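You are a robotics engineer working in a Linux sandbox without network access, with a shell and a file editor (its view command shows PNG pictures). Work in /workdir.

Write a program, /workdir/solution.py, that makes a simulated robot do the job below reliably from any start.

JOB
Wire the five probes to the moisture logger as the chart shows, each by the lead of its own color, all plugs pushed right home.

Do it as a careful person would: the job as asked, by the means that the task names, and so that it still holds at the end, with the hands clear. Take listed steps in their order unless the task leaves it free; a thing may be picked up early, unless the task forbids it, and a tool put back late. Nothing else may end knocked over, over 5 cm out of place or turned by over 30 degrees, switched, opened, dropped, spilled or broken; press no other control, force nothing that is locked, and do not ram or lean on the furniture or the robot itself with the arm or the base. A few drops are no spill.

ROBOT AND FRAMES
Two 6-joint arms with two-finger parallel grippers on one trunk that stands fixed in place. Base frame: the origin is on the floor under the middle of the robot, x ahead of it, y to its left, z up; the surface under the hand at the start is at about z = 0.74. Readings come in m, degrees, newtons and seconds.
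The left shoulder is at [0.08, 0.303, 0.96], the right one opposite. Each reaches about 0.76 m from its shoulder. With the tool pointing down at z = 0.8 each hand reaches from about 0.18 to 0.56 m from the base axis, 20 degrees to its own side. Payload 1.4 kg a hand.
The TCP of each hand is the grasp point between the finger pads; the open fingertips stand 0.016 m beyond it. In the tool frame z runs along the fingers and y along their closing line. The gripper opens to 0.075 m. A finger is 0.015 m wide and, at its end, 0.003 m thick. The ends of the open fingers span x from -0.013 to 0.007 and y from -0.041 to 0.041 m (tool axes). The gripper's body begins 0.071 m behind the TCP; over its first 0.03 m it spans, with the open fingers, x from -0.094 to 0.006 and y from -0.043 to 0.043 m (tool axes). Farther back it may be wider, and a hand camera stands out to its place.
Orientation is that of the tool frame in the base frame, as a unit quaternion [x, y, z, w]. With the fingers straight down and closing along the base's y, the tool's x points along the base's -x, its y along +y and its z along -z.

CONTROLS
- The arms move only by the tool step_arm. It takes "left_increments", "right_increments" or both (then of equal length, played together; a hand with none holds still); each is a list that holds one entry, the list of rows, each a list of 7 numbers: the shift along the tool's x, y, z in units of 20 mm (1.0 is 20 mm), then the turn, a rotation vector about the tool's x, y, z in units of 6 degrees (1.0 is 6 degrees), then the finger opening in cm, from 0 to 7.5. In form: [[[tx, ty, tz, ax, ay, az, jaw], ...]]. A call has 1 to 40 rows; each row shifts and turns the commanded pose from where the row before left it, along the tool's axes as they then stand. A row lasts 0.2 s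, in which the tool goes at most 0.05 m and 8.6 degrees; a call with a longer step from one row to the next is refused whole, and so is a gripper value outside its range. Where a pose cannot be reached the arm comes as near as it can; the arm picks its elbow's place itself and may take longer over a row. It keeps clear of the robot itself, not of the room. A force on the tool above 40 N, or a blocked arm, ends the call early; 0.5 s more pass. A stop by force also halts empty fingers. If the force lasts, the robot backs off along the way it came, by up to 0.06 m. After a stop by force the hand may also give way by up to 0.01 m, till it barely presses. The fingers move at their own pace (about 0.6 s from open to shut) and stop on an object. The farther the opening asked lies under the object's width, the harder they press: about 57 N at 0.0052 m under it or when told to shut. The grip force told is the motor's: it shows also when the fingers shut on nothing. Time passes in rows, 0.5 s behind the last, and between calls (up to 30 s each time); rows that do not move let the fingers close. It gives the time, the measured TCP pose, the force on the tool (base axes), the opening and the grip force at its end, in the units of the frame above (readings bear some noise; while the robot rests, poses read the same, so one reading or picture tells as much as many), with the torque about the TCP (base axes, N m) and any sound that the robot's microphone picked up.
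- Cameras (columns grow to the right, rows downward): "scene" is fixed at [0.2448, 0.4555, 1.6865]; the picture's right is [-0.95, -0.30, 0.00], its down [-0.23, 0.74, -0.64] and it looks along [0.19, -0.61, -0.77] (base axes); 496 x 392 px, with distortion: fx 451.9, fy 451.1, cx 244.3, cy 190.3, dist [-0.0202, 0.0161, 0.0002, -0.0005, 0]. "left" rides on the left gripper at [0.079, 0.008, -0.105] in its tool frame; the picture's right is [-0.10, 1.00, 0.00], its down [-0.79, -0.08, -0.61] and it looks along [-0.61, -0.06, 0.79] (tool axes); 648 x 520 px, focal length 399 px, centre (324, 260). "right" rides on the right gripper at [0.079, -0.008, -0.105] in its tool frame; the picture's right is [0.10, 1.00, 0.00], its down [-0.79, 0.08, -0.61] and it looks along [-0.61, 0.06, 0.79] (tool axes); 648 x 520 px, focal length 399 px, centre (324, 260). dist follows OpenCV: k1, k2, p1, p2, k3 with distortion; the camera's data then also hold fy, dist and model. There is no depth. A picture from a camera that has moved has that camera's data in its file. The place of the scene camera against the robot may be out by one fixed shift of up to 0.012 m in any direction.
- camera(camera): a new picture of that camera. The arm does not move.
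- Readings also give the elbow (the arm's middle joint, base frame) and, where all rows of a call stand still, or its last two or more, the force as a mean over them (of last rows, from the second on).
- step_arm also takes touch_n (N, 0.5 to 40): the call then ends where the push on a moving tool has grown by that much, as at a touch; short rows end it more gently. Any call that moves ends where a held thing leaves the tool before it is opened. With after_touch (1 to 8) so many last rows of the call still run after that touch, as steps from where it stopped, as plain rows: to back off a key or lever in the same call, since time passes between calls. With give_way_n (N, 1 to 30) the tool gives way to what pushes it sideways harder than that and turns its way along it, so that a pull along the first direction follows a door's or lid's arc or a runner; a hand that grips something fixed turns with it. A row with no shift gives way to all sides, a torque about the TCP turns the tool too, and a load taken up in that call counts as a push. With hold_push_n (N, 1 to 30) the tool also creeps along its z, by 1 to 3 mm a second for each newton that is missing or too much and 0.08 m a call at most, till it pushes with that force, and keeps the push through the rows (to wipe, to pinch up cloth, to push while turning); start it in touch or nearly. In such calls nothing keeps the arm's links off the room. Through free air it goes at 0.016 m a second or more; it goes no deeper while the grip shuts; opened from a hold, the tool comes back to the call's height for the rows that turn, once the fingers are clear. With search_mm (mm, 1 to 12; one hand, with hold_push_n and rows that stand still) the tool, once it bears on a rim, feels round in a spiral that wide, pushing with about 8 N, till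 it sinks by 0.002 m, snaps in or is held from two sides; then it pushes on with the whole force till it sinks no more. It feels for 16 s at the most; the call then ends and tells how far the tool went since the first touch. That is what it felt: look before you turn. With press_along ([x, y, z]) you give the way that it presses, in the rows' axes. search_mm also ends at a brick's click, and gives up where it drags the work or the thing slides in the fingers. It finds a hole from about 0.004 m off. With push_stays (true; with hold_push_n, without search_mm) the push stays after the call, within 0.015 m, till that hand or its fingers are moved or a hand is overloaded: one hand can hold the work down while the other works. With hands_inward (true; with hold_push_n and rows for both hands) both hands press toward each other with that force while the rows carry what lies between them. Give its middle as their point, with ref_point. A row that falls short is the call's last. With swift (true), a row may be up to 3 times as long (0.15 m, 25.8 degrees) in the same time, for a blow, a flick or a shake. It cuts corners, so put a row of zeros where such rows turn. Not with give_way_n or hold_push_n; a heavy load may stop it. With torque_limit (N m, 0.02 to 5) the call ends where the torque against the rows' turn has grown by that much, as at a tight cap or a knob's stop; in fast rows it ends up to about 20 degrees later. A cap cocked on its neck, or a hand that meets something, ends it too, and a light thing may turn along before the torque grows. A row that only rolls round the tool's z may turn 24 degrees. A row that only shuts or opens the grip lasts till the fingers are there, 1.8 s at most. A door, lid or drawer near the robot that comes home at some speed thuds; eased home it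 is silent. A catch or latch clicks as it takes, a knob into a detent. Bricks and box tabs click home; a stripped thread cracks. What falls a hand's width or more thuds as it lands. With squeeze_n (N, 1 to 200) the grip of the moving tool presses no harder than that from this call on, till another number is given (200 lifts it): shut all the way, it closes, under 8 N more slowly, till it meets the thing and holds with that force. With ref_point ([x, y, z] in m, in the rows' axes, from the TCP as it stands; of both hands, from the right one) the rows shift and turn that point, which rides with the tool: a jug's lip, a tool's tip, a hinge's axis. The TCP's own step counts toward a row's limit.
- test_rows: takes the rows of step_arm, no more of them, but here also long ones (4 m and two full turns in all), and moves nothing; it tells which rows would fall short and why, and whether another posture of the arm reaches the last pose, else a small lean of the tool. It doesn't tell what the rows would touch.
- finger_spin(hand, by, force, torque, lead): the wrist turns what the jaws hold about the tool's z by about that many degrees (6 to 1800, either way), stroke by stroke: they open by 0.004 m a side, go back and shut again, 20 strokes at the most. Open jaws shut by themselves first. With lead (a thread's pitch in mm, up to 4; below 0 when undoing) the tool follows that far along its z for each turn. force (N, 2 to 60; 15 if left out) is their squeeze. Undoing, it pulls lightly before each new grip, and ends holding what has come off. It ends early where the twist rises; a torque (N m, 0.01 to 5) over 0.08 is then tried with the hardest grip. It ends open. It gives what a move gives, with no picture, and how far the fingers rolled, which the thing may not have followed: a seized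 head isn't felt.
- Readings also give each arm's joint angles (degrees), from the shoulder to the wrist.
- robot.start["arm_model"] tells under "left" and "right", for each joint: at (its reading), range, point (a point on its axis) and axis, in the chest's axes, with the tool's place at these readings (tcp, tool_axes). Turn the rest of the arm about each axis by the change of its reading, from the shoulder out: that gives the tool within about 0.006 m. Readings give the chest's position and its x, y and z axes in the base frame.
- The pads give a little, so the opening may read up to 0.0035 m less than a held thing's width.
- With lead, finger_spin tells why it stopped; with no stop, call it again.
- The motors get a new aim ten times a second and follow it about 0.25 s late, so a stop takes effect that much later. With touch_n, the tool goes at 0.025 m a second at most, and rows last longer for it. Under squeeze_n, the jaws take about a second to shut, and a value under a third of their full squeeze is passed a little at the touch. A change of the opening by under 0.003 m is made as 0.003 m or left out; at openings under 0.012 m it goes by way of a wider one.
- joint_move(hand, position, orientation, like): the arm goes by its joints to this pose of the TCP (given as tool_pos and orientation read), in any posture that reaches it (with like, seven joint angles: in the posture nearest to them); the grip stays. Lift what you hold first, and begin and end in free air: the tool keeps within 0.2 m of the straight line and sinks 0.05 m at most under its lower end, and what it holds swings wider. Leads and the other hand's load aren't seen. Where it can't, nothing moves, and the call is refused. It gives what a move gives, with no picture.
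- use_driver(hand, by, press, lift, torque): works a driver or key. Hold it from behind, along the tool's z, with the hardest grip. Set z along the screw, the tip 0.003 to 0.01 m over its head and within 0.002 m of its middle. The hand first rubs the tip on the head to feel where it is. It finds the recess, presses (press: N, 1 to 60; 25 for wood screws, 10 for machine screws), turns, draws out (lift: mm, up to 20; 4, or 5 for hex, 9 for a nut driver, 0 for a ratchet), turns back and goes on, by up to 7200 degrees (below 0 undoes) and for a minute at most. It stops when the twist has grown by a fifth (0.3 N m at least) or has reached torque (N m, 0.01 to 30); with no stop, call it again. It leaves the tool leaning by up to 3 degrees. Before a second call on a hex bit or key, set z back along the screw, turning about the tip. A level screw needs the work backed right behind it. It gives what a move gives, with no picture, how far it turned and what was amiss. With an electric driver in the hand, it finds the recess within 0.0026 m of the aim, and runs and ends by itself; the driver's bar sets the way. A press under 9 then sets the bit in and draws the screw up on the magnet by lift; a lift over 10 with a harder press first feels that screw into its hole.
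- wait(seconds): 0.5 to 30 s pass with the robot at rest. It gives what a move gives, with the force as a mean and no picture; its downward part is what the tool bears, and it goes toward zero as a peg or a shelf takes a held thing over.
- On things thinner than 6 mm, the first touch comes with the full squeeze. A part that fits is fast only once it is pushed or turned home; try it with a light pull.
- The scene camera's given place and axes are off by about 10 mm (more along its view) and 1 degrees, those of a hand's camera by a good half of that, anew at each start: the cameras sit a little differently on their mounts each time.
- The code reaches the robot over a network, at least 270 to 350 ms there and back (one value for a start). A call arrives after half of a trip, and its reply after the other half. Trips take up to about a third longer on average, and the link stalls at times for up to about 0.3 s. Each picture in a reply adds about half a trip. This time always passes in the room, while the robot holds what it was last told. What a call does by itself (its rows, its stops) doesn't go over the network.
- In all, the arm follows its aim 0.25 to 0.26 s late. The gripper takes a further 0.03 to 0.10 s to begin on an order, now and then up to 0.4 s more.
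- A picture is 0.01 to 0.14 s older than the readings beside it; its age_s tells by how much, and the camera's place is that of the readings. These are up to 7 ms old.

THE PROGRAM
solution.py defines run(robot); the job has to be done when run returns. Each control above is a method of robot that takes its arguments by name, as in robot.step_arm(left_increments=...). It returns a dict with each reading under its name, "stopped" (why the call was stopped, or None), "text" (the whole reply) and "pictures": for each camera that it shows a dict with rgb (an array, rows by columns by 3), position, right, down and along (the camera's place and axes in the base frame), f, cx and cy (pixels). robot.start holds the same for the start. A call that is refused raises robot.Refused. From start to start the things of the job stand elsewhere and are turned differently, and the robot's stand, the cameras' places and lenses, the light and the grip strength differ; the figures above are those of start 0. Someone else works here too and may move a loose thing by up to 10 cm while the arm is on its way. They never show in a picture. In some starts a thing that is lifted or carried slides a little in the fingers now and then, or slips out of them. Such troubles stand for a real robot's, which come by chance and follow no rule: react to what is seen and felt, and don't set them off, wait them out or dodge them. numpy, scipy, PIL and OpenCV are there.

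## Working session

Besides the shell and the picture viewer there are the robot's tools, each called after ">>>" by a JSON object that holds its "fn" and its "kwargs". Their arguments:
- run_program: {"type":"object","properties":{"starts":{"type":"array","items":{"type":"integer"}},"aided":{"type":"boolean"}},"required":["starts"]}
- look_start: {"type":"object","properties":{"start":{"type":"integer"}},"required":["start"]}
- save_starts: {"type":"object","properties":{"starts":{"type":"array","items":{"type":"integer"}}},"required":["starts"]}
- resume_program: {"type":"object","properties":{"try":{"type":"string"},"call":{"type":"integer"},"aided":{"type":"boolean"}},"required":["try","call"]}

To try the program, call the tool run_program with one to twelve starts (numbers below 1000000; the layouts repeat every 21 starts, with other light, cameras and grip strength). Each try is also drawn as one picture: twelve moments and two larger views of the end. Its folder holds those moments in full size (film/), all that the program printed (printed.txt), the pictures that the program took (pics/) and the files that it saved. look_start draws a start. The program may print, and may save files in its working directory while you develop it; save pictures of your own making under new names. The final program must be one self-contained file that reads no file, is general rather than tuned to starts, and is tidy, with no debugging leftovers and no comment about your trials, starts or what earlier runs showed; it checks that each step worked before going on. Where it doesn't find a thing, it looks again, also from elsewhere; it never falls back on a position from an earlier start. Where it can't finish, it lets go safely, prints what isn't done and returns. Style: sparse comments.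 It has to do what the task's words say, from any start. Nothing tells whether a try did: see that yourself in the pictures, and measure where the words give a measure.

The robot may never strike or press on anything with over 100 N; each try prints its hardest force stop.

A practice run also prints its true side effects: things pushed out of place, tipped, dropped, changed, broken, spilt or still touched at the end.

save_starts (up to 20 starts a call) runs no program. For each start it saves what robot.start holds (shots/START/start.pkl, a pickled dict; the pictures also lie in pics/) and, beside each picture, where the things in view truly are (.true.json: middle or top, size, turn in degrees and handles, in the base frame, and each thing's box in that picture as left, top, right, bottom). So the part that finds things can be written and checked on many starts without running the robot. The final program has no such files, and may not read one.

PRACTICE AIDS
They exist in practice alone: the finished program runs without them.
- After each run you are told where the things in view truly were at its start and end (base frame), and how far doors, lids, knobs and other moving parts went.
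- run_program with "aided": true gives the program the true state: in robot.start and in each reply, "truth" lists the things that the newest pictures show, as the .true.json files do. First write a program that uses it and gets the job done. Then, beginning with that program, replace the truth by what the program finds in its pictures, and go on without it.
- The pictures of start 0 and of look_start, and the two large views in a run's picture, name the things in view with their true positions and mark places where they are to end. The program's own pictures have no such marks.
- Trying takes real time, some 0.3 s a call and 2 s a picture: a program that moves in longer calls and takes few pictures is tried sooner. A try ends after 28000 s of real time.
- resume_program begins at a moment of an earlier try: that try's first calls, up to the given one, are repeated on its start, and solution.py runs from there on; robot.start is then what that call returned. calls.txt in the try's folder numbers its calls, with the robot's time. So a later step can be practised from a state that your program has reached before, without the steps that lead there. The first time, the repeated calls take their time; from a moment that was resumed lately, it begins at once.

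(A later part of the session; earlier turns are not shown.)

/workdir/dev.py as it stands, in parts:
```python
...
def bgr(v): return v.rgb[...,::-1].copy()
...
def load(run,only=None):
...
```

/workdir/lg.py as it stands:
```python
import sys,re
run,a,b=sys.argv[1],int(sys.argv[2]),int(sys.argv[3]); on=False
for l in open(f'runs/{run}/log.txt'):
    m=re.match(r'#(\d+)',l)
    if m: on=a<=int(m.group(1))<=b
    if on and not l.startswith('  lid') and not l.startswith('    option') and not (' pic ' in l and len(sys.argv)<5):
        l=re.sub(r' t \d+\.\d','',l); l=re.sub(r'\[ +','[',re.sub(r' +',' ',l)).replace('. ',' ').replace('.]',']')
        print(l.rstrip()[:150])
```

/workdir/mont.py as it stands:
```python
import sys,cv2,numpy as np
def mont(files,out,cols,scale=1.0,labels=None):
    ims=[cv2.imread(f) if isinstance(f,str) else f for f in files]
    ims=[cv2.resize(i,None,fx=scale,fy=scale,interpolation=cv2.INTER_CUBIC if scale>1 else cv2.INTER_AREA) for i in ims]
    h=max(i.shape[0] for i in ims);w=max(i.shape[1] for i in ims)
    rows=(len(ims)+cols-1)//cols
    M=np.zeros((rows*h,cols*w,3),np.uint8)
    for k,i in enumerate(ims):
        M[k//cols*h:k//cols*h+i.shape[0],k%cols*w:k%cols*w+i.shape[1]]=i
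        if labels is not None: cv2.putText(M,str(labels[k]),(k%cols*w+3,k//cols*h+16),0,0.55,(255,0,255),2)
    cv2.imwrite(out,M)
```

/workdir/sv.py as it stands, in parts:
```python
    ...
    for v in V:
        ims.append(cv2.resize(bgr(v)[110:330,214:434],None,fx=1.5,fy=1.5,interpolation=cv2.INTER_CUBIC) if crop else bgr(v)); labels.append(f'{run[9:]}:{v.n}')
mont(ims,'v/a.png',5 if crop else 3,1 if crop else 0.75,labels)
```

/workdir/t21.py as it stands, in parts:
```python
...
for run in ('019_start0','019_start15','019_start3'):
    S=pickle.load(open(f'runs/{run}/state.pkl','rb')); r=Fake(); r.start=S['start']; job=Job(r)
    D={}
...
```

```bash
cd /workdir && for s in 0 1 2 3 4; do python3 dg.py 021_start$s | cut -c1-200; done
```

```text
== runs/021_start0
51 y (322,34>92)(368,36>93)v3 port:5.9 GR[-25,0,15][-2,-1,2] 68 W 48 38 33 25 23 Ht1.....p SEATED
113 y (379,38>100)v1 probe:7.6 GR[-25,0,-8][0,1,1] 89? W 47 54 47 65 W 47 34 23 20 Ht1...ppp STOP@171p SEATED
175 b (341,-447>100)(389,-439>97)v2 port:2.8 GR[0,0,15][-1,-3,2] 67 W 47 34 21 20 Ht2...pppppp SEATED
226 b (419,-397>-112)v2 probe:inf GR[140,-24,-12]
231 b (418,-400>-112)v1 probe:inf GR[160,-16,0]
235 b (419,-403>-111)v1 probe:inf GR[0,8,-41]
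239 b (420,-401>-112)v1 probe:inf GR[160,-24,12]
243 b (418,-401>-113)v1 probe:inf GR[160,-16,0]
247 b (419,-401>-112)v1 probe:inf GR[160,-24,0]
251 b (418,-400>-112)v1 probe:inf GR[160,-16,0]
255 b (418,-400>-113)v1 probe:inf GR[160,-16,0]
259 b (419,-400>-112)v1 probe:inf GR[160,-16,0]
263 g (610,-173>116)(651,-152>115)v1 port:10.3 GR[0,-12,-8][0,1,0] 97? W 41? 39? 19? 93 92 W 41? 21? 54? 92 90? 89? FAILED put[372,-73]
316 g (365,-51>174)(590,-178>32)v2 port:5.8 GR[0,0,0][1,-1,3] 86 W 23? 18? 18? 70 W 50 49 32? 36 Ht4.. REACH@367p REACH@369p REACH@371p REACH@373pp REACH@376p REACH@378p REACH@380pp REACH@383p SEATED
387 g (610,-177>16)v2 probe:inf GR[180,-8,-24][0,-2,0] put[371,-3]
405 g (368,4>-8)v1 probe:3.0 GR[0,0,22][-3,-1,0] 61 W 49 48 34 37 W 18 36 H-t1 Ht1..p STOP@454p STOP@456p SEATED
460 r (658,-463>84)(704,-465>86)v2 port:inf GR[180,31,0][2,-1,0] put[374,-467]
480 r (366,-464>122)(596,-465>49)v3 port:1.2 GR[0,0,15][-1,-2,2] 68 W 44 34 25 24 Ht3...pppppp SEATED
534 r (559,-585>14)v1 probe:inf GR[180,16,-12][-5,-3,-3] put[374,-467]
552 r (395,-481>71)v1 probe:1.3 GR[0,0,15][-4,-1,2] 67 W 39 34 26? 17? 14 Ht0...ppp SEATED
602 w (497,145>107)(543,160>106)v1 port:inf GL[0,0,-12][2,0,3] put[380,-43]
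621 w (383,-40>-138)(532,220>87)v3 port:63.0 GL[0,0,0][0,-1,2] put[350,-3]
642 w (348,-1>-114)(377,-21>-103)v1 port:10.3 GR[0,0,8][-2,0,2] 74 W 54 41 26 25 H-t1 H-t1 Ht1...ppp SEATED
699 w (430,-130>-169)v1 probe:inf GR[0,24,-12][-1,0,-4] put[359,-467]
716 w (340,-442>-74)v1 probe:8.7 GR[25,0,-15][0,3,4] 103? W 30? 19? 18? 102 W 44? 51? 23? 96 W 54? 43 36 34 25 21 Ht3...ppp SEATED
== runs/021_start1
49 y (342,220>90)(389,223>91)v2 port:22.9 GL[0,0,0][2,-2,2] put[365,-33]
72 y (363,-34>-146)(414,224>103)v2 port:12.8 GR[0,0,8][-1,0,-1] 78 W 52 37 24 19 Ht3...ppp SEATED
122 y (399,26>102)v1 probe:7.1 GR[-12,0,0][1,0,0] 86 W 54? 53 47 27 27 9 13 Ht1...pp SEATED
179 b (404,-396>81)(357,-389>81)v2 port:4.7 GR[0,0,15][-2,-2,0] 68 W 39 28 22 22 Ht2....pppppp SEATED
237 b (446,-310>108)v1 probe:inf
238 b (442,-314>134)v1 probe:inf GR[-20,-24,-24]
242 b (439,-312>134)v1 probe:inf
244 b (445,-313>134)v1 probe:inf GR[-20,24,-24]
248 b (442,-314>136)v1 probe:inf GR[-20,-16,-24]
252 b (442,-313>132)v1 probe:inf
254 b (444,-313>134)v1 probe:inf
256 b (445,-313>134)v1 probe:inf GR[-20,24,-24]
260 b (441,-313>131)v1 probe:inf GR[-40,-31,-24]
264 g (586,-161>114)(630,-142>113)v1 port:10.4 GR[0,-6,-15][3,-4,1] 104? W 17? 29? 41? 94 W 42 54 17 19 Ht3...pppppp SEATED
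329 g v11 probe:inf
354 g v10 probe:inf
380 g (556,-158>131)v4 probe:20.3 GR[0,0,-15]
392 g v11 probe:inf
418 g v10 probe:inf
444 g v10 probe:inf
472 g v10 probe:inf
500 g v10 probe:inf
528 g v10 probe:inf
556 r (542,-531>111)(587,-514>106)v2 port:12.7 GR[0,-6,-15][-1,0,0] 107? W -10? 21? 15? 17 Ht1...pp SEATED
605 r (633,-442>-18)v2 probe:inf GR[160,0,-33][1,-1,0] put[362,-409]
624 r (411,-454>-148)v1 probe:inf GR[0,24,-12][1,3,-2] put[362,-409] REACH@641
643 r (339,-452>-29)v1 probe:inf GR[180,0,0]
646 r (341,-452>147)v1 probe:16.7 GR[0,0,0][3,-2,2] 84 W 49 54 38 10? 10? 10? 9 Ht3...ppppp STOP@699p SEATED
703 w (463,242>85)(510,238>85)v1 port:inf GL[180,0,0][0,0,3] put[383,-13]
723 w (450,257>110)(369,-16>-30)v2 port:36.0 GL[180,0,0][-2,-2,2] put[368,-13]
742 w (415,223>136)(344,-19>-41)v2 port:19.7 GR[0,0,15][-1,1,0] 67 W 52 38 30 27 23? 23 Ht3...pppppp SEATED
798 w (465,-19>-163)v3 probe:inf GR[0,31,-41]
809 w (468,-14>178)v1 probe:inf GR[-140,8,0]
813 w (468,-13>9)v1 probe:inf GR[180,24,-41]
817 w (468,-13>8)v1 probe:inf GR[180,24,-41]
821 w (468,-13>178)v1 probe:inf GR[-140,8,0]
825 w (472,-16>13)v1 probe:inf
827 w (468,-13>10)v1 probe:inf GR[180,16,-41]
== runs/021_start2
53 y (403,7>59)(365,32>58)v3 port:inf GR[180,0,0][0,-1,1] put[388,-81]
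75 y (381,-74>-56)(416,12>6)v2 port:2.2 GR[0,0,15][-2,1,1] 68 W 48 37 25 23 Ht2...pppp SEATED
125 y (446,-27>61)v2 probe:inf GL[-140,0,-33][0,-2,2] put[385,-78]
145 y (404,-93>3)v1 probe:4.8 GR[25,0,22][-3,0,1] 66 W 51 35 32 26 28 Ht1...p SEATED
196 b (354,-540>124)(394,-513>119)v2 port:11.5 GR[0,0,15][-1,-2,0] 67 W 44 29 17 19 Ht1...pppp SEATED
245 b (413,-411>-135)v2 probe:inf GR[140,-8,0]
250 b (410,-414>-134)v1 probe:inf GR[0,-8,-41]
254 b (412,-415>-138)v1 probe:inf GR[0,-8,-41]
258 b (410,-414>-131)v2 probe:inf GR[0,-8,-41]
264 b (410,-414>-132)v2 probe:inf GR[0,-8,-41]
270 b (411,-414>-135)v1 probe:inf GR[0,-8,-41]
274 b (410,-415>-135)v2 probe:inf GR[0,-8,-41]
280 b (410,-414>-133)v2 probe:inf GR[0,-8,-41]
286 b (410,-414>-136)v1 probe:inf GR[0,-8,-41]
290 g (648,-251>104)(601,-264>-76)v3 port:5.8 GR[0,6,0]
298 g (648,-253>103)(602,-266>101)v1 port:13.2 GR[25,-12,15][-1,8,-4] 73 W 42? 33? 25? 15 Ht1...ppp SEATED
348 g (593,-239>-68)v1 probe:7.4 GR[0,6,-8][2,0,2] 90 W 54 52 43 24 23 FAILED put[367,-80]
382 g (334,-144>-103)v3 probe:7.8 GR[-25,0,8][-2,0,2] 75 W 51? 41 33 28? 36 sock H-t2 Ht2...p STOP@436p STOP@438p STOP@440p STOP@442p STOP@444p SEATED
448 r (573,-476>85)(618,-478>87)v2 port:12.1 GR[0,-12,-15][1,1,0] 105? W 48? 52? 22? 94 W 41? 40 21? 22 Ht4...pppppp SEATED
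515 r v11 probe:inf
538 r v10 probe:inf
566 r v10 probe:inf
594 r v10 probe:inf
622 r v10 probe:inf
650 r v10 probe:inf
678 r v10 probe:inf
706 r v10 probe:inf
734 r v10 probe:inf
762 w (636,-5>68)v14 port:inf GR[160,16,-41] ! replan 28.0[0,-4,-1] put[361,-473]
818 w (347,-469>96)v11 port:inf GR[0,0,0][2,-2,2] put[390,-504]
859 w (391,-505>91)v11 port:inf GR[0,0,0][2,-1,2] put[390,-504]
900 w (390,-509>89)v11 port:inf GR[0,0,0][0,0,3] put[390,-504]
941 w (390,-510>90)v11 port:inf GR[0,0,0][1,0,2] put[390,-504]
982 w (390,-508>86)v11 port:inf GRc[0,0,-24][4,-1,1]
1025 w (400,-533>114)(419,-821>111)v6 port:58.0 GR[0,0,-41]
1038 w (402,-533>110)(419,-825>111)v3 port:59.6 GR[0,0,-41]
1046 w (402,-533>110)(420,-820>112)v2 port:57.9 GR[0,0,-41]
1052 w (402,-533>110)(420,-819>112)v2 port:57.4 GR[0,0,8][-2,1,0] 78? W 53? 53 29 20 18 Ht1...ppppppp SEATED
== runs/021_start3
49 y (431,211>91)(478,215>92)v1 port:29.4 GL[180,0,0][-1,0,3] put[359,-24]
70 y (420,230>68)(365,-26>-47)v2 port:15.5 GR[0,0,15][-1,1,0] 68 W 51 45 31 22 19 Ht1...pppppp SEATED
124 y (438,76>101)v1 probe:inf GL[0,-16,0][0,-1,1] put[356,-27]
143 y (364,11>143)v1 probe:6.0 GR[0,0,0][0,0,2] 85 W 54 51 49 39 28 28 Ht2.......p SEATED
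217 b (342,-446>55)(381,-474>56)v1 port:10.4 GR[0,0,15][-2,0,1] 69 W 49 32 26 25 Ht2...pp SEATED
263 b (332,-349>-179)v1 probe:15.1 GR[-40,0,-24][4,3,2] put[359,-24]
280 b (344,-35>-154)v1 probe:6.0 GR[0,0,0][2,0,1] 85 W 54 54 48 39 20 19 Ht2....ppp SEATED
339 g (588,-223>113)(631,-201>114)v1 port:8.3 GR[0,-12,8][-2,-2,0] 74 W 53 42 29 27 20 20 Ht2...pppppp SEATED
394 g (612,-341>73)v1 probe:18.9 GR[180,16,0]
397 g (617,-330>65)v1 probe:27.8 GR[180,16,0] ! replan 25.1[1,-2,0] put[392,4]
414 g (370,13>13)v1 probe:11.1 GR[25,0,22][0,-1,0] 65 W 43? 21? 4? 39 Ht3........ STOP@482p STOP@484p STOP@486p STOP@488p STOP@490p STOP@492p SEATED
496 r (647,-424>72)(692,-443>71)v1 port:15.5 GR[0,-31,0][0,2,-1] put[401,-419]
513 logger r (593,-430>55)(396,-418>112)v3 port:1.5 GR[0,0,8]
520 r (395,-416>113)(592,-431>56)v3 port:4.8 GR[0,-6,15][-2,2,1] 74 W 30 24 26 Ht4.........pppppp SEATED
607 r (400,-362>101)v1 probe:0.7 GR[0,0,15][0,-1,1] 69 W 40 27 23 22 Ht0...p SEATED
653 w (622,99>122)(661,125>123)v1 port:inf GL[0,-8,-41]
658 w (622,98>122)(662,124>123)v3 port:inf GL[0,0,-33][-1,3,1] put[387,-18]
684 w (349,43>174)(673,148>45)v3 port:36.9 GL[180,31,-12][-3,-1,1] put[405,-15] STOP@705
708 w (431,-47>-71)v12 port:inf GR[140,0,-41][1,2,2] put[387,-411]
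757 logger logger w v11 port:inf
780 w v10 port:inf
808 w v10 port:inf
836 w v10 port:inf
864 w v10 port:inf
892 w (467,-507>54)v10 port:inf
== runs/021_start4
49 y (347,220>95)(396,224>92)v1 port:21.6 GL[0,0,0][0,0,3] put[346,-24]
70 y (349,-20>-114)(344,226>117)v2 port:11.0 GR[-12,-12,15][-1,5,-4] 67 W 31 27 24 32 Ht3.....pppp SEATED
134 y (414,62>92)v1 probe:16.6 GR[180,8,0][-3,-2,-2] put[383,-23]
150 y (362,9>-7)v1 probe:2.5 GR[12,0,15][-2,4,1] 67 W 45 40 41 26 23 Ht0. SEATED
189 b (381,-436>77)(334,-428>79)v2 port:8.6 GR[0,0,15][-3,-3,2] 67 W 44 30 22 19 Ht1...p SEATED
237 b (302,-353>-175)v2 probe:8.3 GR[-25,0,-15][8,2,2] 97? W 54? 54 54 64 W 47 42 31 14? 17 Ht1......p SEATED
316 g (589,-141>97)(636,-134>99)v1 port:8.3 GR[0,-6,0][-2,3,0] STOP@328 MISS
331 g (599,-139>91)(637,-130>98)v1 port:12.9 GR[12,-12,22][0,4,0] 63 W 54 49 34? 25 logger Ht5...pppppp SEATED
384 g (578,-122>42)v1 probe:inf GR[-140,0,-24]
387 g (578,-122>45)v1 probe:inf GR[-160,-16,-24]
391 g (581,-124>42)v1 probe:inf GR[-140,0,-24][1,1,0] put[363,-28]
408 g (355,-18>19)v1 probe:12.4 GR[25,-6,22][-2,-1,0] 65 W 48 32? 29? 40 Ht1... STOP@453p STOP@455p SEATED
459 r (584,-438>79)(630,-449>76)v1 port:8.9 GR[0,-6,-8][0,1,1] 105? W 32? 34? 37? STOP@483 FAILED put[386,-423]
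487 r (620,-304>70)(690,-422>8)v2 port:11.4 GR[0,-6,0][1,-5,5] 86 W 54? 49 44? 80 W 40 35 16 14 Ht1...pppppp SEATED
552 r (601,-431>-8)v2 probe:inf GR[180,0,-24][0,-2,2] put[386,-423]
571 r (400,-426>162)v1 probe:6.6 GR[0,0,-8][2,-1,5] 96 W 14? 12? 3? 95 96? 93? FAILED put[386,-423]
608 r (388,-430>111)v1 probe:16.1 GR[0,0,0][0,0,4] put[341,-421]
625 r (344,-428>116)v1 probe:1.2 GR[0,0,15][-2,0,2] 68 W 42 38 30 19 18 Ht1...pp SEATED
675 w (588,114>126)(627,142>127)v1 port:inf GL[0,0,-33]
680 w (628,146>126)(590,118>126)v2 port:inf GL[-40,0,-24]
686 w (590,118>126)(628,146>124)v2 port:inf GL[0,0,-33][0,1,0] put[371,-29]
710 w (556,159>91)(373,-28>-115)v2 port:55.9 GL[180,0,0][-2,-2,1] put[348,44]
729 w (348,58>-101)(356,35>-112)v1 port:17.0 GR[-25,0,8][0,1,1] MISS
744 logger w v12 port:inf
775 w v10 port:inf
801 w v10 port:inf
829 w v10 port:inf
857 w v10 port:inf
```

```bash
cd /workdir && for s in 5 6 7 8 9; do python3 dg.py 021_start$s | grep -v 'v1[0-9] p[a-z]*:inf$' | cut -c1-170; done
```

```text
== runs/021_start5
52 y (375,120>100)(422,131>101)v2 port:9.6 GR[-12,0,0][1,0,-2] 87 W 52 35 24 20 Ht2...pppppp SEATED
107 y (437,11>106)v2 probe:inf GR[0,0,0][0,-1,0] put[415,-28]
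129 y (363,-5>-150)v1 probe:2.1 GR[0,0,8][-1,0,-1] 79 W 51 40 29 18 19 Ht2......pppppp SEATED
203 b (375,-490>108)(421,-474>107)v3 port:13.4 GR[0,0,15][0,-2,-1] 72 W 45 31 21 19 Ht2...pppp SEATED
255 b (467,-371>-19)v2 probe:inf GR[-160,0,-24]
260 b (465,-373>-11)v1 probe:inf GR[180,-16,-12][1,-2,0] put[418,-31]
278 b (421,-32>-11)v1 probe:4.3 GR[25,0,15][0,2,0] 68 W 53? 48? 46? 35 Ht2...........p STOP@358p STOP@360p STOP@362p STOP@364p STOP@366p STOP@368p STOP@370p SEATED
374 g (687,-99>67)(646,-76>67)v5 port:inf GR[-20,-31,24][-1,5,-3] put[418,-31]
401 g (412,-29>-141)(659,-114>65)v6 port:16.1 GL[0,0,0][-1,-2,0] 87 W 24? 54? 27? 73 W 29? 30? 31? 68 W 46? 31? 26? 71 FAILED put[397,-30]
470 sock g (395,-33>-173)(660,-108>65)v6 port:12.9 GR[0,0,8][-3,1,-1] 78 W 30? 17? 30? 31 Ht1.....pppppp SEATED
546 g (639,-115>31)v1 probe:inf GR[-160,-24,-33]
549 g (642,-116>-146)v1 probe:inf GR[20,-16,-33]
553 g (640,-118>-149)v1 probe:inf GR[20,-24,-33]
557 g (644,-114>19)v2 probe:inf GR[-160,-31,-24]
563 g (640,-115>31)v2 probe:inf GR[-160,-24,-33]
569 g (638,-117>34)v2 probe:inf GR[-140,-24,-24]
575 g (638,-118>23)v2 probe:inf GR[-140,-16,-24]
581 r (627,-491>86)(674,-491>89)v2 port:inf GR[0,-24,-33]
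587 r (628,-486>86)(675,-486>90)v2 port:inf GR[0,-16,-24][0,4,2] put[403,-424]
607 r (398,-416>121)(673,-471>26)v2 port:inf GR[0,0,0][0,1,1] put[421,-422]
626 r (417,-419>98)(651,-477>33)v3 port:1.4 GR[0,0,8][-1,1,1] 80 W 46 36 22 17 Ht0....pp SEATED
681 r (629,-498>23)v1 probe:13.7 GR[-25,-12,22][-1,6,0] 60 W -4 25 Ht1......p SEATED
742 w (712,85>62)(755,62>63)v1 port:inf GL[-160,31,-41][-1,-2,0] MISS
758 w (719,84>60)(758,62>63)v1 port:inf GL[-160,31,-41][0,-3,-1] MISS
772 w (722,84>62)(758,62>63)v1 port:inf GL[-40,-31,-41][-1,4,-2] MISS
786 w (724,83>60)(754,65>65)v2 port:inf GL[-160,31,-41][-1,-3,0] MISS
807 w (729,82>61)(754,64>64)v2 port:inf
812 w (727,80>59)(752,62>65)v1 port:inf
816 w (728,83>59)(753,65>64)v1 port:inf
818 w (728,83>59)(752,65>65)v2 port:inf
824 w (726,79>59)(750,61>66)v2 port:inf
832 w (726,79>60)(750,61>63)v1 port:inf
== runs/021_start6
53 y (389,175>51)(426,144>51)v1 port:inf GL[0,0,0][0,-2,5] put[402,-28]
329 b (382,-394>72)(428,-409>71)v2 port:3.5 GR[0,0,15][-1,-1,1] 67 W 44 31 27 19 19 Ht2...pppppp SEATED
386 b (382,-357>180)v1 probe:inf GR[-40,0,-33]
389 b (379,-357>179)v2 probe:inf GR[-40,0,-33]
395 b (377,-356>-178)v2 probe:inf GR[-40,0,-24]
401 b (379,-356>179)v1 probe:inf GR[-40,0,-33][5,2,0] put[420,-25]
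420 b (407,-40>-159)v1 probe:1.7 GR[0,0,0][-3,0,1] 88 W 53? 30? 20 24 Ht4...pppppp SEATED
471 g (628,-114>107)(675,-99>109)v1 port:inf GR[0,-31,0][-3,5,-2] put[405,-25]
490 logger g (408,-29>-121)v12 port:inf GR[0,0,0]
523 g (410,-28>-117)v11 port:inf GR[0,0,0][-1,-2,1] put[436,-26]
568 g (431,-29>-88)v11 port:inf GR[0,8,0][0,1,2] put[403,-25]
614 g (404,-28>-109)v11 port:inf GR[0,0,0][-2,0,2] put[436,-26]
659 g (435,-29>-85)v11 port:inf GR[0,8,0][-3,-2,0] put[403,-25]
704 g (402,-29>-105)v11 port:inf GR[0,0,0][2,1,3] put[436,-26]
750 g (435,-28>-88)v11 port:inf GR[0,8,0][0,0,2] put[403,-25]
796 g (402,-25>-104)v11 port:inf GRc[180,0,-36][2,1,2]
842 g (411,-500>96)(395,-617>63)v2 port:13.0 GR[0,0,15][-1,3,-1] 67 W 52 39 23 25 Ht4....ppppppp SEATED
903 r (629,-498>95)(678,-495>96)v2 port:inf GR[0,-24,-33][2,4,-5] put[446,-416]
923 r (444,-415>109)(610,-471>41)v2 port:2.1 GR[0,0,0][1,0,2] 86 W 54 51 36 20 19 Ht3....pppppp SEATED
983 r (606,-492>40)v1 probe:inf GR[180,16,-12][-4,-4,-1] put[443,-419]
1001 r (469,-432>58)v1 probe:1.3 GR[0,0,15][-3,-2,0] 67 W 40? 14? 23? 25 Ht1...ppp SEATED
1049 w (553,266>43)(587,233>52)v2 port:inf GL[180,8,0][-1,0,3] put[418,-24]
1072 w (582,209>17)(412,-24>-84)v2 port:61.9 GL[180,8,-12][-2,-1,2] MISS
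1086 w (585,208>11)(411,-23>-83)v3 port:62.7 GL[180,8,-12][-2,1,2] put[448,-22]
1107 w (413,-24>-92)(452,-31>-90)v2 port:2.5 GR[0,0,8][-1,0,2] 78 W 54 37 50? 16 Ht1...p SEATED
1156 w (485,-118>146)v1 probe:inf
1213 w (494,-125>147)v3 probe:inf
1221 w (491,-122>146)v3 probe:inf
1227 w (490,-122>146)v3 probe:inf
== runs/021_start7
49 y (306,99>73)(353,87>71)v1 port:inf GL[0,0,0][0,-1,0] put[376,-29]
69 y (305,110>-170)(374,-28>-128)v2 port:8.0 GR[0,0,0][0,0,2] 82 W 50 48 42 19 14 Ht1...p SEATED
119 y (300,67>117)v2 probe:2.2 GR[0,0,15][-1,0,0] 69 W 52 49 30 29 22 21 Ht1.....pppppp SEATED
190 b (331,-461>70)(377,-478>70)v1 port:12.5 GR[0,0,15][3,0,3] 68 W 39 29 18 17 Ht2..ppppppp SEATED
482 g (641,-220>92)(688,-217>93)v1 port:13.8 GR[25,-6,22][0,1,0] 64 W 13 26 H-t7 H-t7 Ht7....................... FAILED put[394,-25]
639 g (385,-20>-99)v12 port:inf GL[180,0,0][-2,0,0] put[349,-27]
687 g (351,-22>-92)v11 port:inf GR[0,0,0][0,0,1] put[394,-25]
733 g (390,-21>-89)v11 port:inf GR[0,0,0][1,1,2] put[349,-27]
777 g (349,-24>-86)v11 port:inf GR[0,0,0][-1,2,2] put[394,-25]
821 g (388,-26>-86)v11 port:inf GR[0,0,0][-1,-1,2] put[349,-27]
865 g (351,-24>-87)v11 port:inf GR[0,0,0][1,0,2] put[394,-25]
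910 g (392,-25>-87)v11 port:inf GLc[180,0,-24][2,-1,1]
957 g (402,18>-95)(424,324>-78)v6 port:55.3 GL[0,0,0][0,1,3] put[344,0]
988 g (398,44>-111)(381,18>-71)v1 port:8.9 GR[0,0,-8][-1,0,1] 93? W 53 38 47 54 54 72 W 39? 31? 18? 8 Ht2...ppp SEATED
1054 r (580,-343>-104)v11 port:inf GR[0,8,12][-1,-2,-9] put[383,-422]
1096 r (377,-424>-98)(387,-371>-76)v2 port:7.2 GR[0,0,0][-1,3,3] 82? W 53 51 42 30 19 14 Ht1...ppppp STOP@1151p SEATED
1155 r (475,-302>150)v2 probe:inf
1158 r (480,-302>147)v4 probe:inf
1166 r (480,-298>147)v4 probe:inf
1174 r (478,-298>147)v4 probe:inf
1182 r (478,-298>148)v4 probe:inf
1190 r (479,-297>149)v4 probe:inf
1198 r (479,-298>148)v4 probe:inf
1206 r (479,-298>147)v4 probe:inf
1214 w (473,195>58)(514,170>59)v1 port:inf GL[180,0,0][-1,-1,3] put[349,-27]
1235 w (472,164>-29)v12 port:inf GR[0,24,12][0,-4,-3] put[383,-422]
1286 logger w (381,-423>122)v11 port:inf GR[0,0,0][2,0,2] put[376,-460]
1327 w (371,-447>138)v11 port:inf GR[0,0,0][1,0,3] put[376,-460]
1368 w (370,-460>138)v11 port:inf GR[0,0,0][1,-1,3] put[376,-460]
1410 w (374,-457>138)v11 port:inf GR[0,0,0][1,0,3] put[376,-460]
1451 w (373,-455>131)v11 port:inf GRc[0,0,12]
1478 w (373,-454>131)v11 port:inf GR[0,0,0][1,0,2] put[376,-460]
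1520 w (372,-448>132)v11 port:inf GR[0,0,0][1,-1,3] put[376,-460]
1562 w (376,-455>132)v11 port:inf GR[0,0,0][1,0,3] put[376,-460]
== runs/021_start8
49 y (358,157>82)(406,149>78)v2 port:inf GR[180,0,-24][0,-1,0] put[402,-17]
73 y (398,-1>-59)(412,152>46)v2 port:6.2 GR[0,0,15][-2,-1,1] 67 W 48 38 23 18 Ht1...ppp SEATED
125 y (443,109>80)v1 probe:inf GL[0,-8,0][0,0,2] put[366,-14]
144 y (359,-13>-155)v1 probe:1.3 GR[0,0,8][-1,-2,1] 74 W 46 45 37 24 19 Ht0...pppppp SEATED
198 b (396,-405>111)(350,-422>105)v2 port:5.8 GR[0,0,15][-1,-2,1] 68 W 42 27 21 18 Ht1.....pp SEATED
255 b (443,-332>-174)v2 probe:inf GR[20,0,-24]
260 b (442,-336>12)v1 probe:inf GR[-140,0,-24]
264 b (441,-335>11)v1 probe:inf GR[-140,0,-24]
268 b (442,-333>10)v1 probe:inf GR[-140,0,-24]
272 b (443,-335>-163)v1 probe:inf GR[40,0,-24]
276 b (443,-331>13)v1 probe:inf GR[-140,0,-24]
280 b (442,-335>-164)v1 probe:inf GR[40,0,-24]
284 b (441,-335>13)v1 probe:inf GR[-140,0,-24]
288 b (441,-333>13)v1 probe:inf GR[-140,0,-24]
292 g (607,-218>111)(651,-200>111)v2 port:13.9 GR[25,-6,8][-2,0,3] 78 W 49 44 25 25 Ht0....pppp SEATED
349 g (675,-169>3)v1 probe:inf GR[-160,-16,-33][3,-2,0] put[420,10]
366 g (453,78>-41)v1 probe:11.7 GR[-25,0,15] ! replan 13.8[-1,-5,-1] 67 W 42? 20? 36? 41 Ht4.... STOP@414p STOP@416p STOP@418p STOP@420p SEATED
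424 r (614,-456>102)(660,-445>100)v2 port:17.0 GR[180,16,24][-2,-1,0] put[394,-412]
444 r (579,-439>-122)(391,-411>110)v3 port:1.5 GR[0,0,8][-1,-1,2] 77 W 48 35 23 18 Ht1...pppppp SEATED
499 r (558,-563>169)v1 probe:inf GR[0,-8,-24]
502 r (557,-565>-5)v1 probe:inf GR[-160,-8,-24][-4,-2,1] put[394,-412]
519 r (398,-423>169)v1 probe:6.6 GR[0,0,-8][0,-1,2] 90? W 52 45 32 24 21 Ht3..p SEATED
561 w (653,158>119)(613,134>119)v2 port:inf GL[0,0,-41]
568 w (654,162>119)(614,137>118)v2 port:inf GL[0,-8,-33][0,3,0] put[366,-14] STOP@585
588 w (372,-17>-146)(287,-275>-80)v3 port:3.7 GR[0,0,15]
598 w (374,-17>-142)v12 port:inf GR[0,0,0][0,1,2] put[394,-412]
648 w (390,-413>87)v11 port:inf GR[0,0,0][0,-1,3] put[394,-412]
690 w (392,-413>84)v11 port:inf GR[0,0,0][-1,-2,3] put[394,-412]
731 w (394,-411>85)v11 port:inf GR[0,0,0][0,-2,3] put[394,-412]
773 w (392,-415>84)v11 port:inf GRc[0,0,-24][4,1,2]
815 w (411,-500>76)(330,-634>44)v2 port:4.9 GR[0,0,15]
820 w (411,-498>85)(396,-590>-6)v1 port:7.2 GR[0,0,15][-3,-1,0] 70 W 23 37 W 8? 27? 28? 12 Ht2....... SEATED
== runs/021_start9
53 y (318,38>99)(365,46>99)v1 port:4.8 GR[-12,0,22][-2,2,3] 62 W 47 36 23 23 Ht2...pp SEATED
104 y (353,-37>123)v1 probe:5.2 GR[0,0,0][0,-1,4] 82? W 23 47 W 29 20 18? 16 Ht5....ppppp SEATED
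166 b (328,-448>70)(374,-465>70)v1 port:8.9 GR[0,0,15][-3,-3,3] 70 W 43 29 22 21 Ht0....pp SEATED
216 b (308,-382>-175)v1 probe:8.8 GR[-25,0,-8][6,1,4] 89? W 49 51? 52 65 W 26? 24? -1? 0 FAILED put[396,-10]
262 b (416,-53>66)v1 probe:14.4 GR[180,8,0][-4,-2,0] put[384,-13]
279 b (367,-65>78)v1 probe:14.6 GR[-25,6,0][6,11,-11] MISS
292 b (367,-64>74)v1 probe:25.4 GR[180,0,0][-1,0,4] put[399,-12]
310 b (392,-7>4)v1 probe:3.8 GR[25,0,15][0,-5,0] 69 W 43 38 34 32 37 W 9? 19? -10? 27 Ht2.........p SEATED
392 g (596,-212>92)(644,-210>96)v1 port:6.9 GR[0,-6,0][0,10,-6] MISS
405 g (600,-209>93)(646,-207>96)v2 port:10.5 GR[25,-6,15][-2,2,2] MISS
419 g (598,-211>93)(652,-207>86)v2 port:15.4 GR[0,-16,0][-1,-5,0] put[397,-40]
440 g (539,-163>-109)(393,-47>-114)v2 port:6.7 GR[0,0,0][2,0,5] 82? W 50 47 37 43 42 48 W 17? 31? 20? 26 logger Ht10...................... FAILED put[397,-16]
615 g (372,-40>-58)(568,-166>-96)v2 port:2.5 GR[0,0,15][-3,2,2] 75 W 37 28 21? 24 Ht1.......p SEATED
686 g (577,-182>-98)v1 probe:10.5 GR[0,0,-15][1,-4,2] MISS
699 g (585,-182>-98)v1 probe:21.5 GR[0,0,-24]
702 g (585,-182>-93)v1 probe:31.5 GR[0,0,-24][4,4,4] put[380,-49]
721 g (388,-54>134)v1 probe:10.2 GR[0,0,-8]
724 g (387,-52>138)v1 probe:20.3 GR[180,0,0][0,0,2] put[401,-19]
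743 r (619,-453>85)(571,-450>-94)v2 port:9.3 GR[0,6,-15]
748 r (622,-451>85)(574,-448>83)v2 port:11.0 GR[0,-12,-15][0,-4,0] 103? W 53? 6? 8? 92 W 53 26 28 Ht3..p SEATED
803 r (499,-464>-5)v5 probe:inf
812 r (486,-455>110)v1 probe:12.3 GR[12,0,0][16,-6,-22] MISS
826 r (492,-459>-27)v1 probe:inf GRc[0,0,-24][0,-6,3] MISS
840 r (494,-451>-30)v2 probe:inf
843 r (493,-450>-30)v1 probe:inf
845 r (493,-450>-31)v1 probe:inf
847 r (494,-450>-31)v1 probe:inf GR[-140,16,-12]
851 r (496,-453>-31)v1 probe:inf GR[-140,8,-12]
855 w (715,62>77)(763,54>76)v2 port:inf GRc[-160,8,-44][1,-1,-2] MISS
870 w (713,61>70)(761,52>71)v2 port:inf GRc[-140,0,-44][2,-3,-2] MISS
884 w (716,57>78)(763,48>77)v2 port:inf GRc[0,-15,-36] ! replan 29.2[7,6,-10] MISS
899 w (714,62>78)(762,55>67)v2 port:inf GRc[-140,0,-44][0,-1,-2] MISS
914 w (712,61>78)(759,54>69)v2 port:inf GRc[-160,15,-44][-7,-7,-9] MISS
929 w (713,59>78)(758,52>80)v4 port:inf GRc[-140,15,-44][6,5,-15] MISS
949 w (711,64>78)(759,55>76)v3 port:inf GRc[0,-15,-36][6,-6,-3] MISS
967 w (709,66>78)(757,59>70)v2 port:inf GRc[-160,8,-44]
972 w (713,64>77)(761,55>79)v2 port:inf GRc[-140,0,-44][1,-4,-12] MISS
987 w (716,61>68)(763,51>70)v1 port:inf GRc[-140,0,-44][1,5,-2] MISS
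```

```bash
cd /workdir && grep -h "stopped" runs/021_*/log.txt | sed 's/.*\[\x27/[/' | cut -c1-200 | sed 's/[0-9.]\+/N/g' | sort | uniq -c | sort -rn | head; grep -H "stopped" runs/02[01]_*/log.txt | grep -iv "block\|force" | cut -c1-260 | head -20; python3 lg.py 021_start4 445 459
```

```text
     20 [stopped in row N (right hand): the arm was blocked; the commanded pose is now the measured one']
      6 [heard: snap', 'stopped in row N (right hand): the arm was blocked; the commanded pose is now the measured one']
      3 [heard: snap', 'stopped in row N (right hand): the force on the tool passed its limit at N N (the readings are from after the stop); the commanded pose is now the measured one']
      1 [stopped in row N (right hand): the held thing left the tool; the commanded pose is now the measured one']
      1 [stopped in row N (left hand): the held thing left the tool; the commanded pose is now the measured one']
      1 [stopped in row N (left hand): the force on the tool passed its limit at N N (the readings are from after the stop); the commanded pose is now the measured one']
      1 [heard: thud', 'stopped in row N (right hand): the held thing left the tool; the commanded pose is now the measured one']
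runs/020_start9/log.txt:#293 right t 690.8 p [ 402.  -471.9  836.8] lag [ 22.5  37.9 -80.4  85.4  25.1  60.4] F [ 0.8 -0.3  0.1] open 0.0 12.1 elbow 141.2 141.2 ['stopped in row 3 (right hand): the held thing left the tool; the commanded pose is now the measur
runs/021_start3/log.txt:#705 left t 1464.8 p [402.4 -10.2 758.1] lag [-0.   1.3  0.3 -0.7  0.6  0.3] F [ 0.5 -0.3  0.4] open 0.0 45.0 elbow 59.8 59.9 ['stopped in row 5 (left hand): the held thing left the tool; the commanded pose is now the measured one']
runs/021_start4/log.txt:#328 right t 676.2 p [ 580.8 -145.2  809.8] lag [ 0.6 -1.3 -2.2  1.5  0.7  0.5] F [ 1.8 -0.1 -0.1] open 0.0 38.4 elbow 41.8 42.3 ['stopped in row 7 (right hand): the held thing left the tool; the commanded pose is now the measured one']
runs/021_start4/log.txt:#483 right t 980.1 p [ 555.1 -300.9  875.2] lag [-0.4  1.9 -1.7  1.   0.7 -0.5] F [ 0.3 -0.6  0.3] open 0.0 30.2 elbow 50.4 50.7 ['heard: thud', 'stopped in row 5 (right hand): the held thing left the tool; the commanded pose is now the
#445 right p [496.4 64.6 856.1] lag [-0 0.1 -0.3 -1.2 -0.4 -0.1] F [0.3 0.1 1 ] open 11.5 51.0 elbow 74.7 74.8
 steer [-0.6 1.7]
#446 right p [497.1 63.5 856.2] lag [0.1 -0 -0.1 -1.4 0.6 -0 ] F [-1.7 -0.5 -1.4] open 11.5 51.1 elbow 74.7 74.7
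#447 right p [496.6 63.7 855 ] lag [-0 1.6 -0.5 0.3 0.1 -0.1] F [-2.1 -0.8 2.2] open 11.5 50.7 elbow 74.7 75.0
#448 right p [495.7 64.3 853.2] lag [-0.1 1.8 -0.1 -0.1 -0.1 -0 ] F [-0.7 -1.7 3.3] open 11.5 51.2 elbow 74.7 74.9
 offset 449 [-0.9 -0.4] score 0.7 shift [0.3 0.4] tip [0.6 0.1 -0.5] true [0.512, 0.067, 0.836] tilt 3 yaw -150.0
#450 right p [493.5 66.5 848.5] lag [0.4 2.1 1 1.8 -1.5 0.8] F [1.9 0.3 6.6] open 11.5 51.2 elbow 75.3 75.3
#451 right p [493.2 61.6 839.7] lag [-0.1 5.4 3.1 10.3 -0.3 -0.1] F [1.9 1.3 12.5] open 11.5 50.6 elbow 76.2 76.1
 pressed -13.6
 offset 452 [-15.8 0.8] score 0.16 shift [-6.8 -8.3] tip [-2.5 -3 -14.1] true [0.512, 0.067, 0.827] tilt 3 yaw -150.0
#453 right p [496.3 61.3 842.9] lag [0.2 7.8 4.7 13.3 -0.5 -0.3] F [0.3 0.3 2.3] open 11.5 51.3 elbow 76.1 76.4 ['stopped in row 3 (right hand): the a
 push 16 0 0 False
#455 right p [496.5 60.1 838.2] lag [0 8.3 5.3 15.8 -0.7 -0.3] F [0.7 1.5 2.9] open 11.5 51.3 elbow 76.7 76.8 ['heard: snap', 'stopped in row 7 (right
 push 19 0 0 True
#457 right p [497.3 61.3 840.4] lag [-0.1 -0 0.1 -0.1 -0 -0 ] F [1.1 1 0.3] open 11.5 51.3 elbow 76.7 76.7
 pushed True
SEATED green probe
#458 right p [497.4 60.5 840.2] lag [-0.1 0 0 -0.2 -0.3 -0.1] F [1 0.5 -0.5] open 23.4 0.0 elbow 76.7 76.7
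#459 right p [500 60.5 886.7] lag [0.1 -1.4 -1.5 1.8 -0.2 -0 ] F [-0.1 -0.6 -3.8] open 23.4 0.1 elbow 70.7 71.0
CHECKPOINT 459
```

View /workdir/runs/021_start0/film.png

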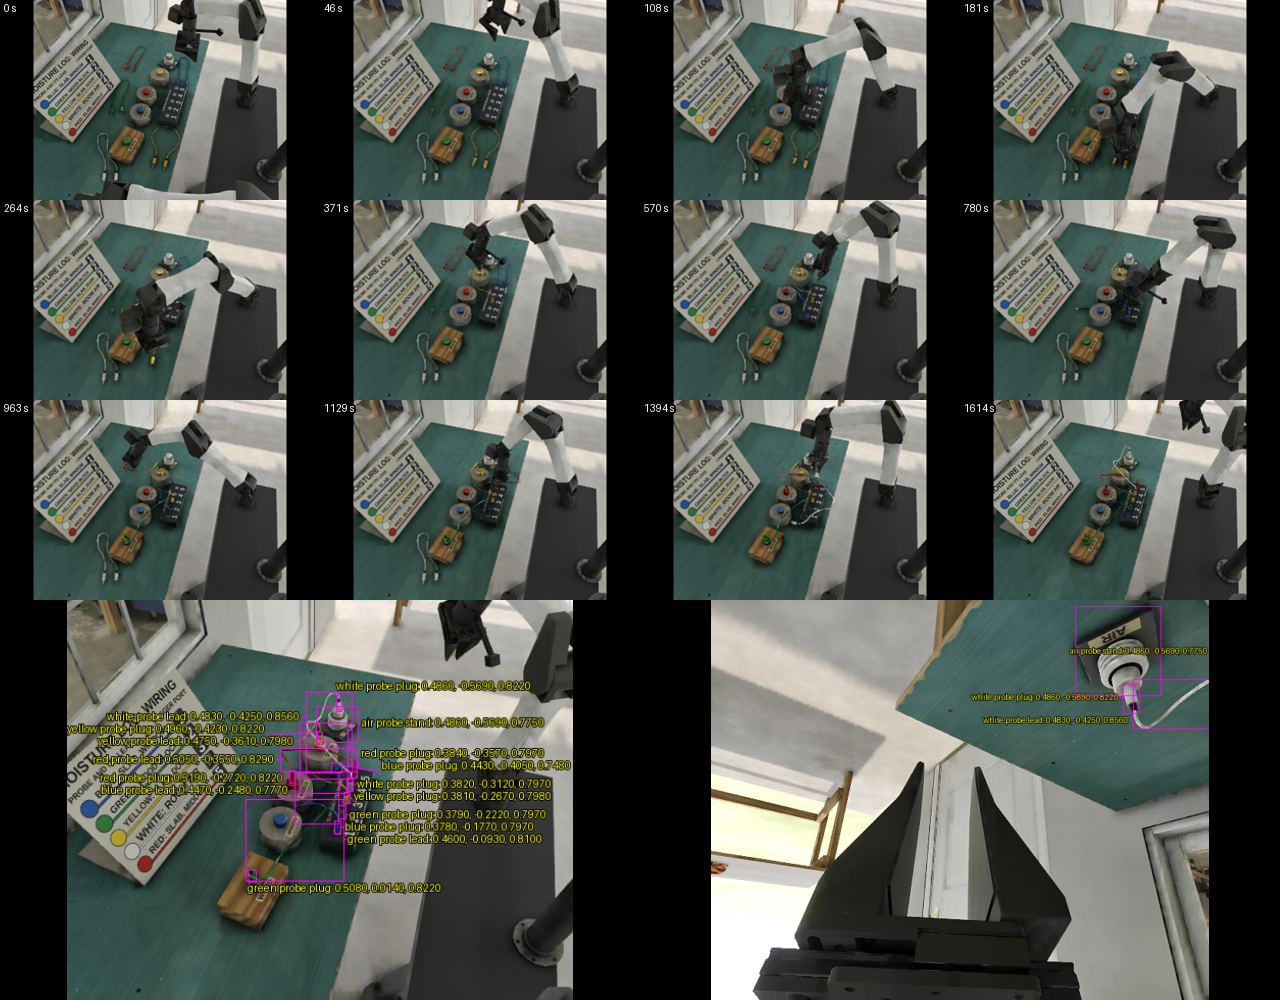

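```bash
cd /workdir && cat > nv.py <<'E'
from dev import *
# nv.py run:n ... : the first picture at or after call n
ims=[];labels=[]
for a in sys.argv[1:]:
    if ':' not in a: continue
    run,ns=a.split(':'); run=run.replace('.','_start')
    N=[d['n'] for d in pickle.load(open(f'runs/{run}/state.pkl','rb'))['views']]
    want={min(n for n in N if n>=int(x)) for x in ns.split(',')}
    job,V=load(run,want)
    for v in V: ims.append(bgr(v)[:400,64:584]); labels.append(f'{run[9:]}:{v.n}')
mont(ims,'v/a.png',3,0.85,labels)
E
python3 nv.py 021.0:227 021.1:238,381,799 021.2:246 021.8:256 021.5:547 021.7:1156 021.6:1157
```

```text
(no output)
```

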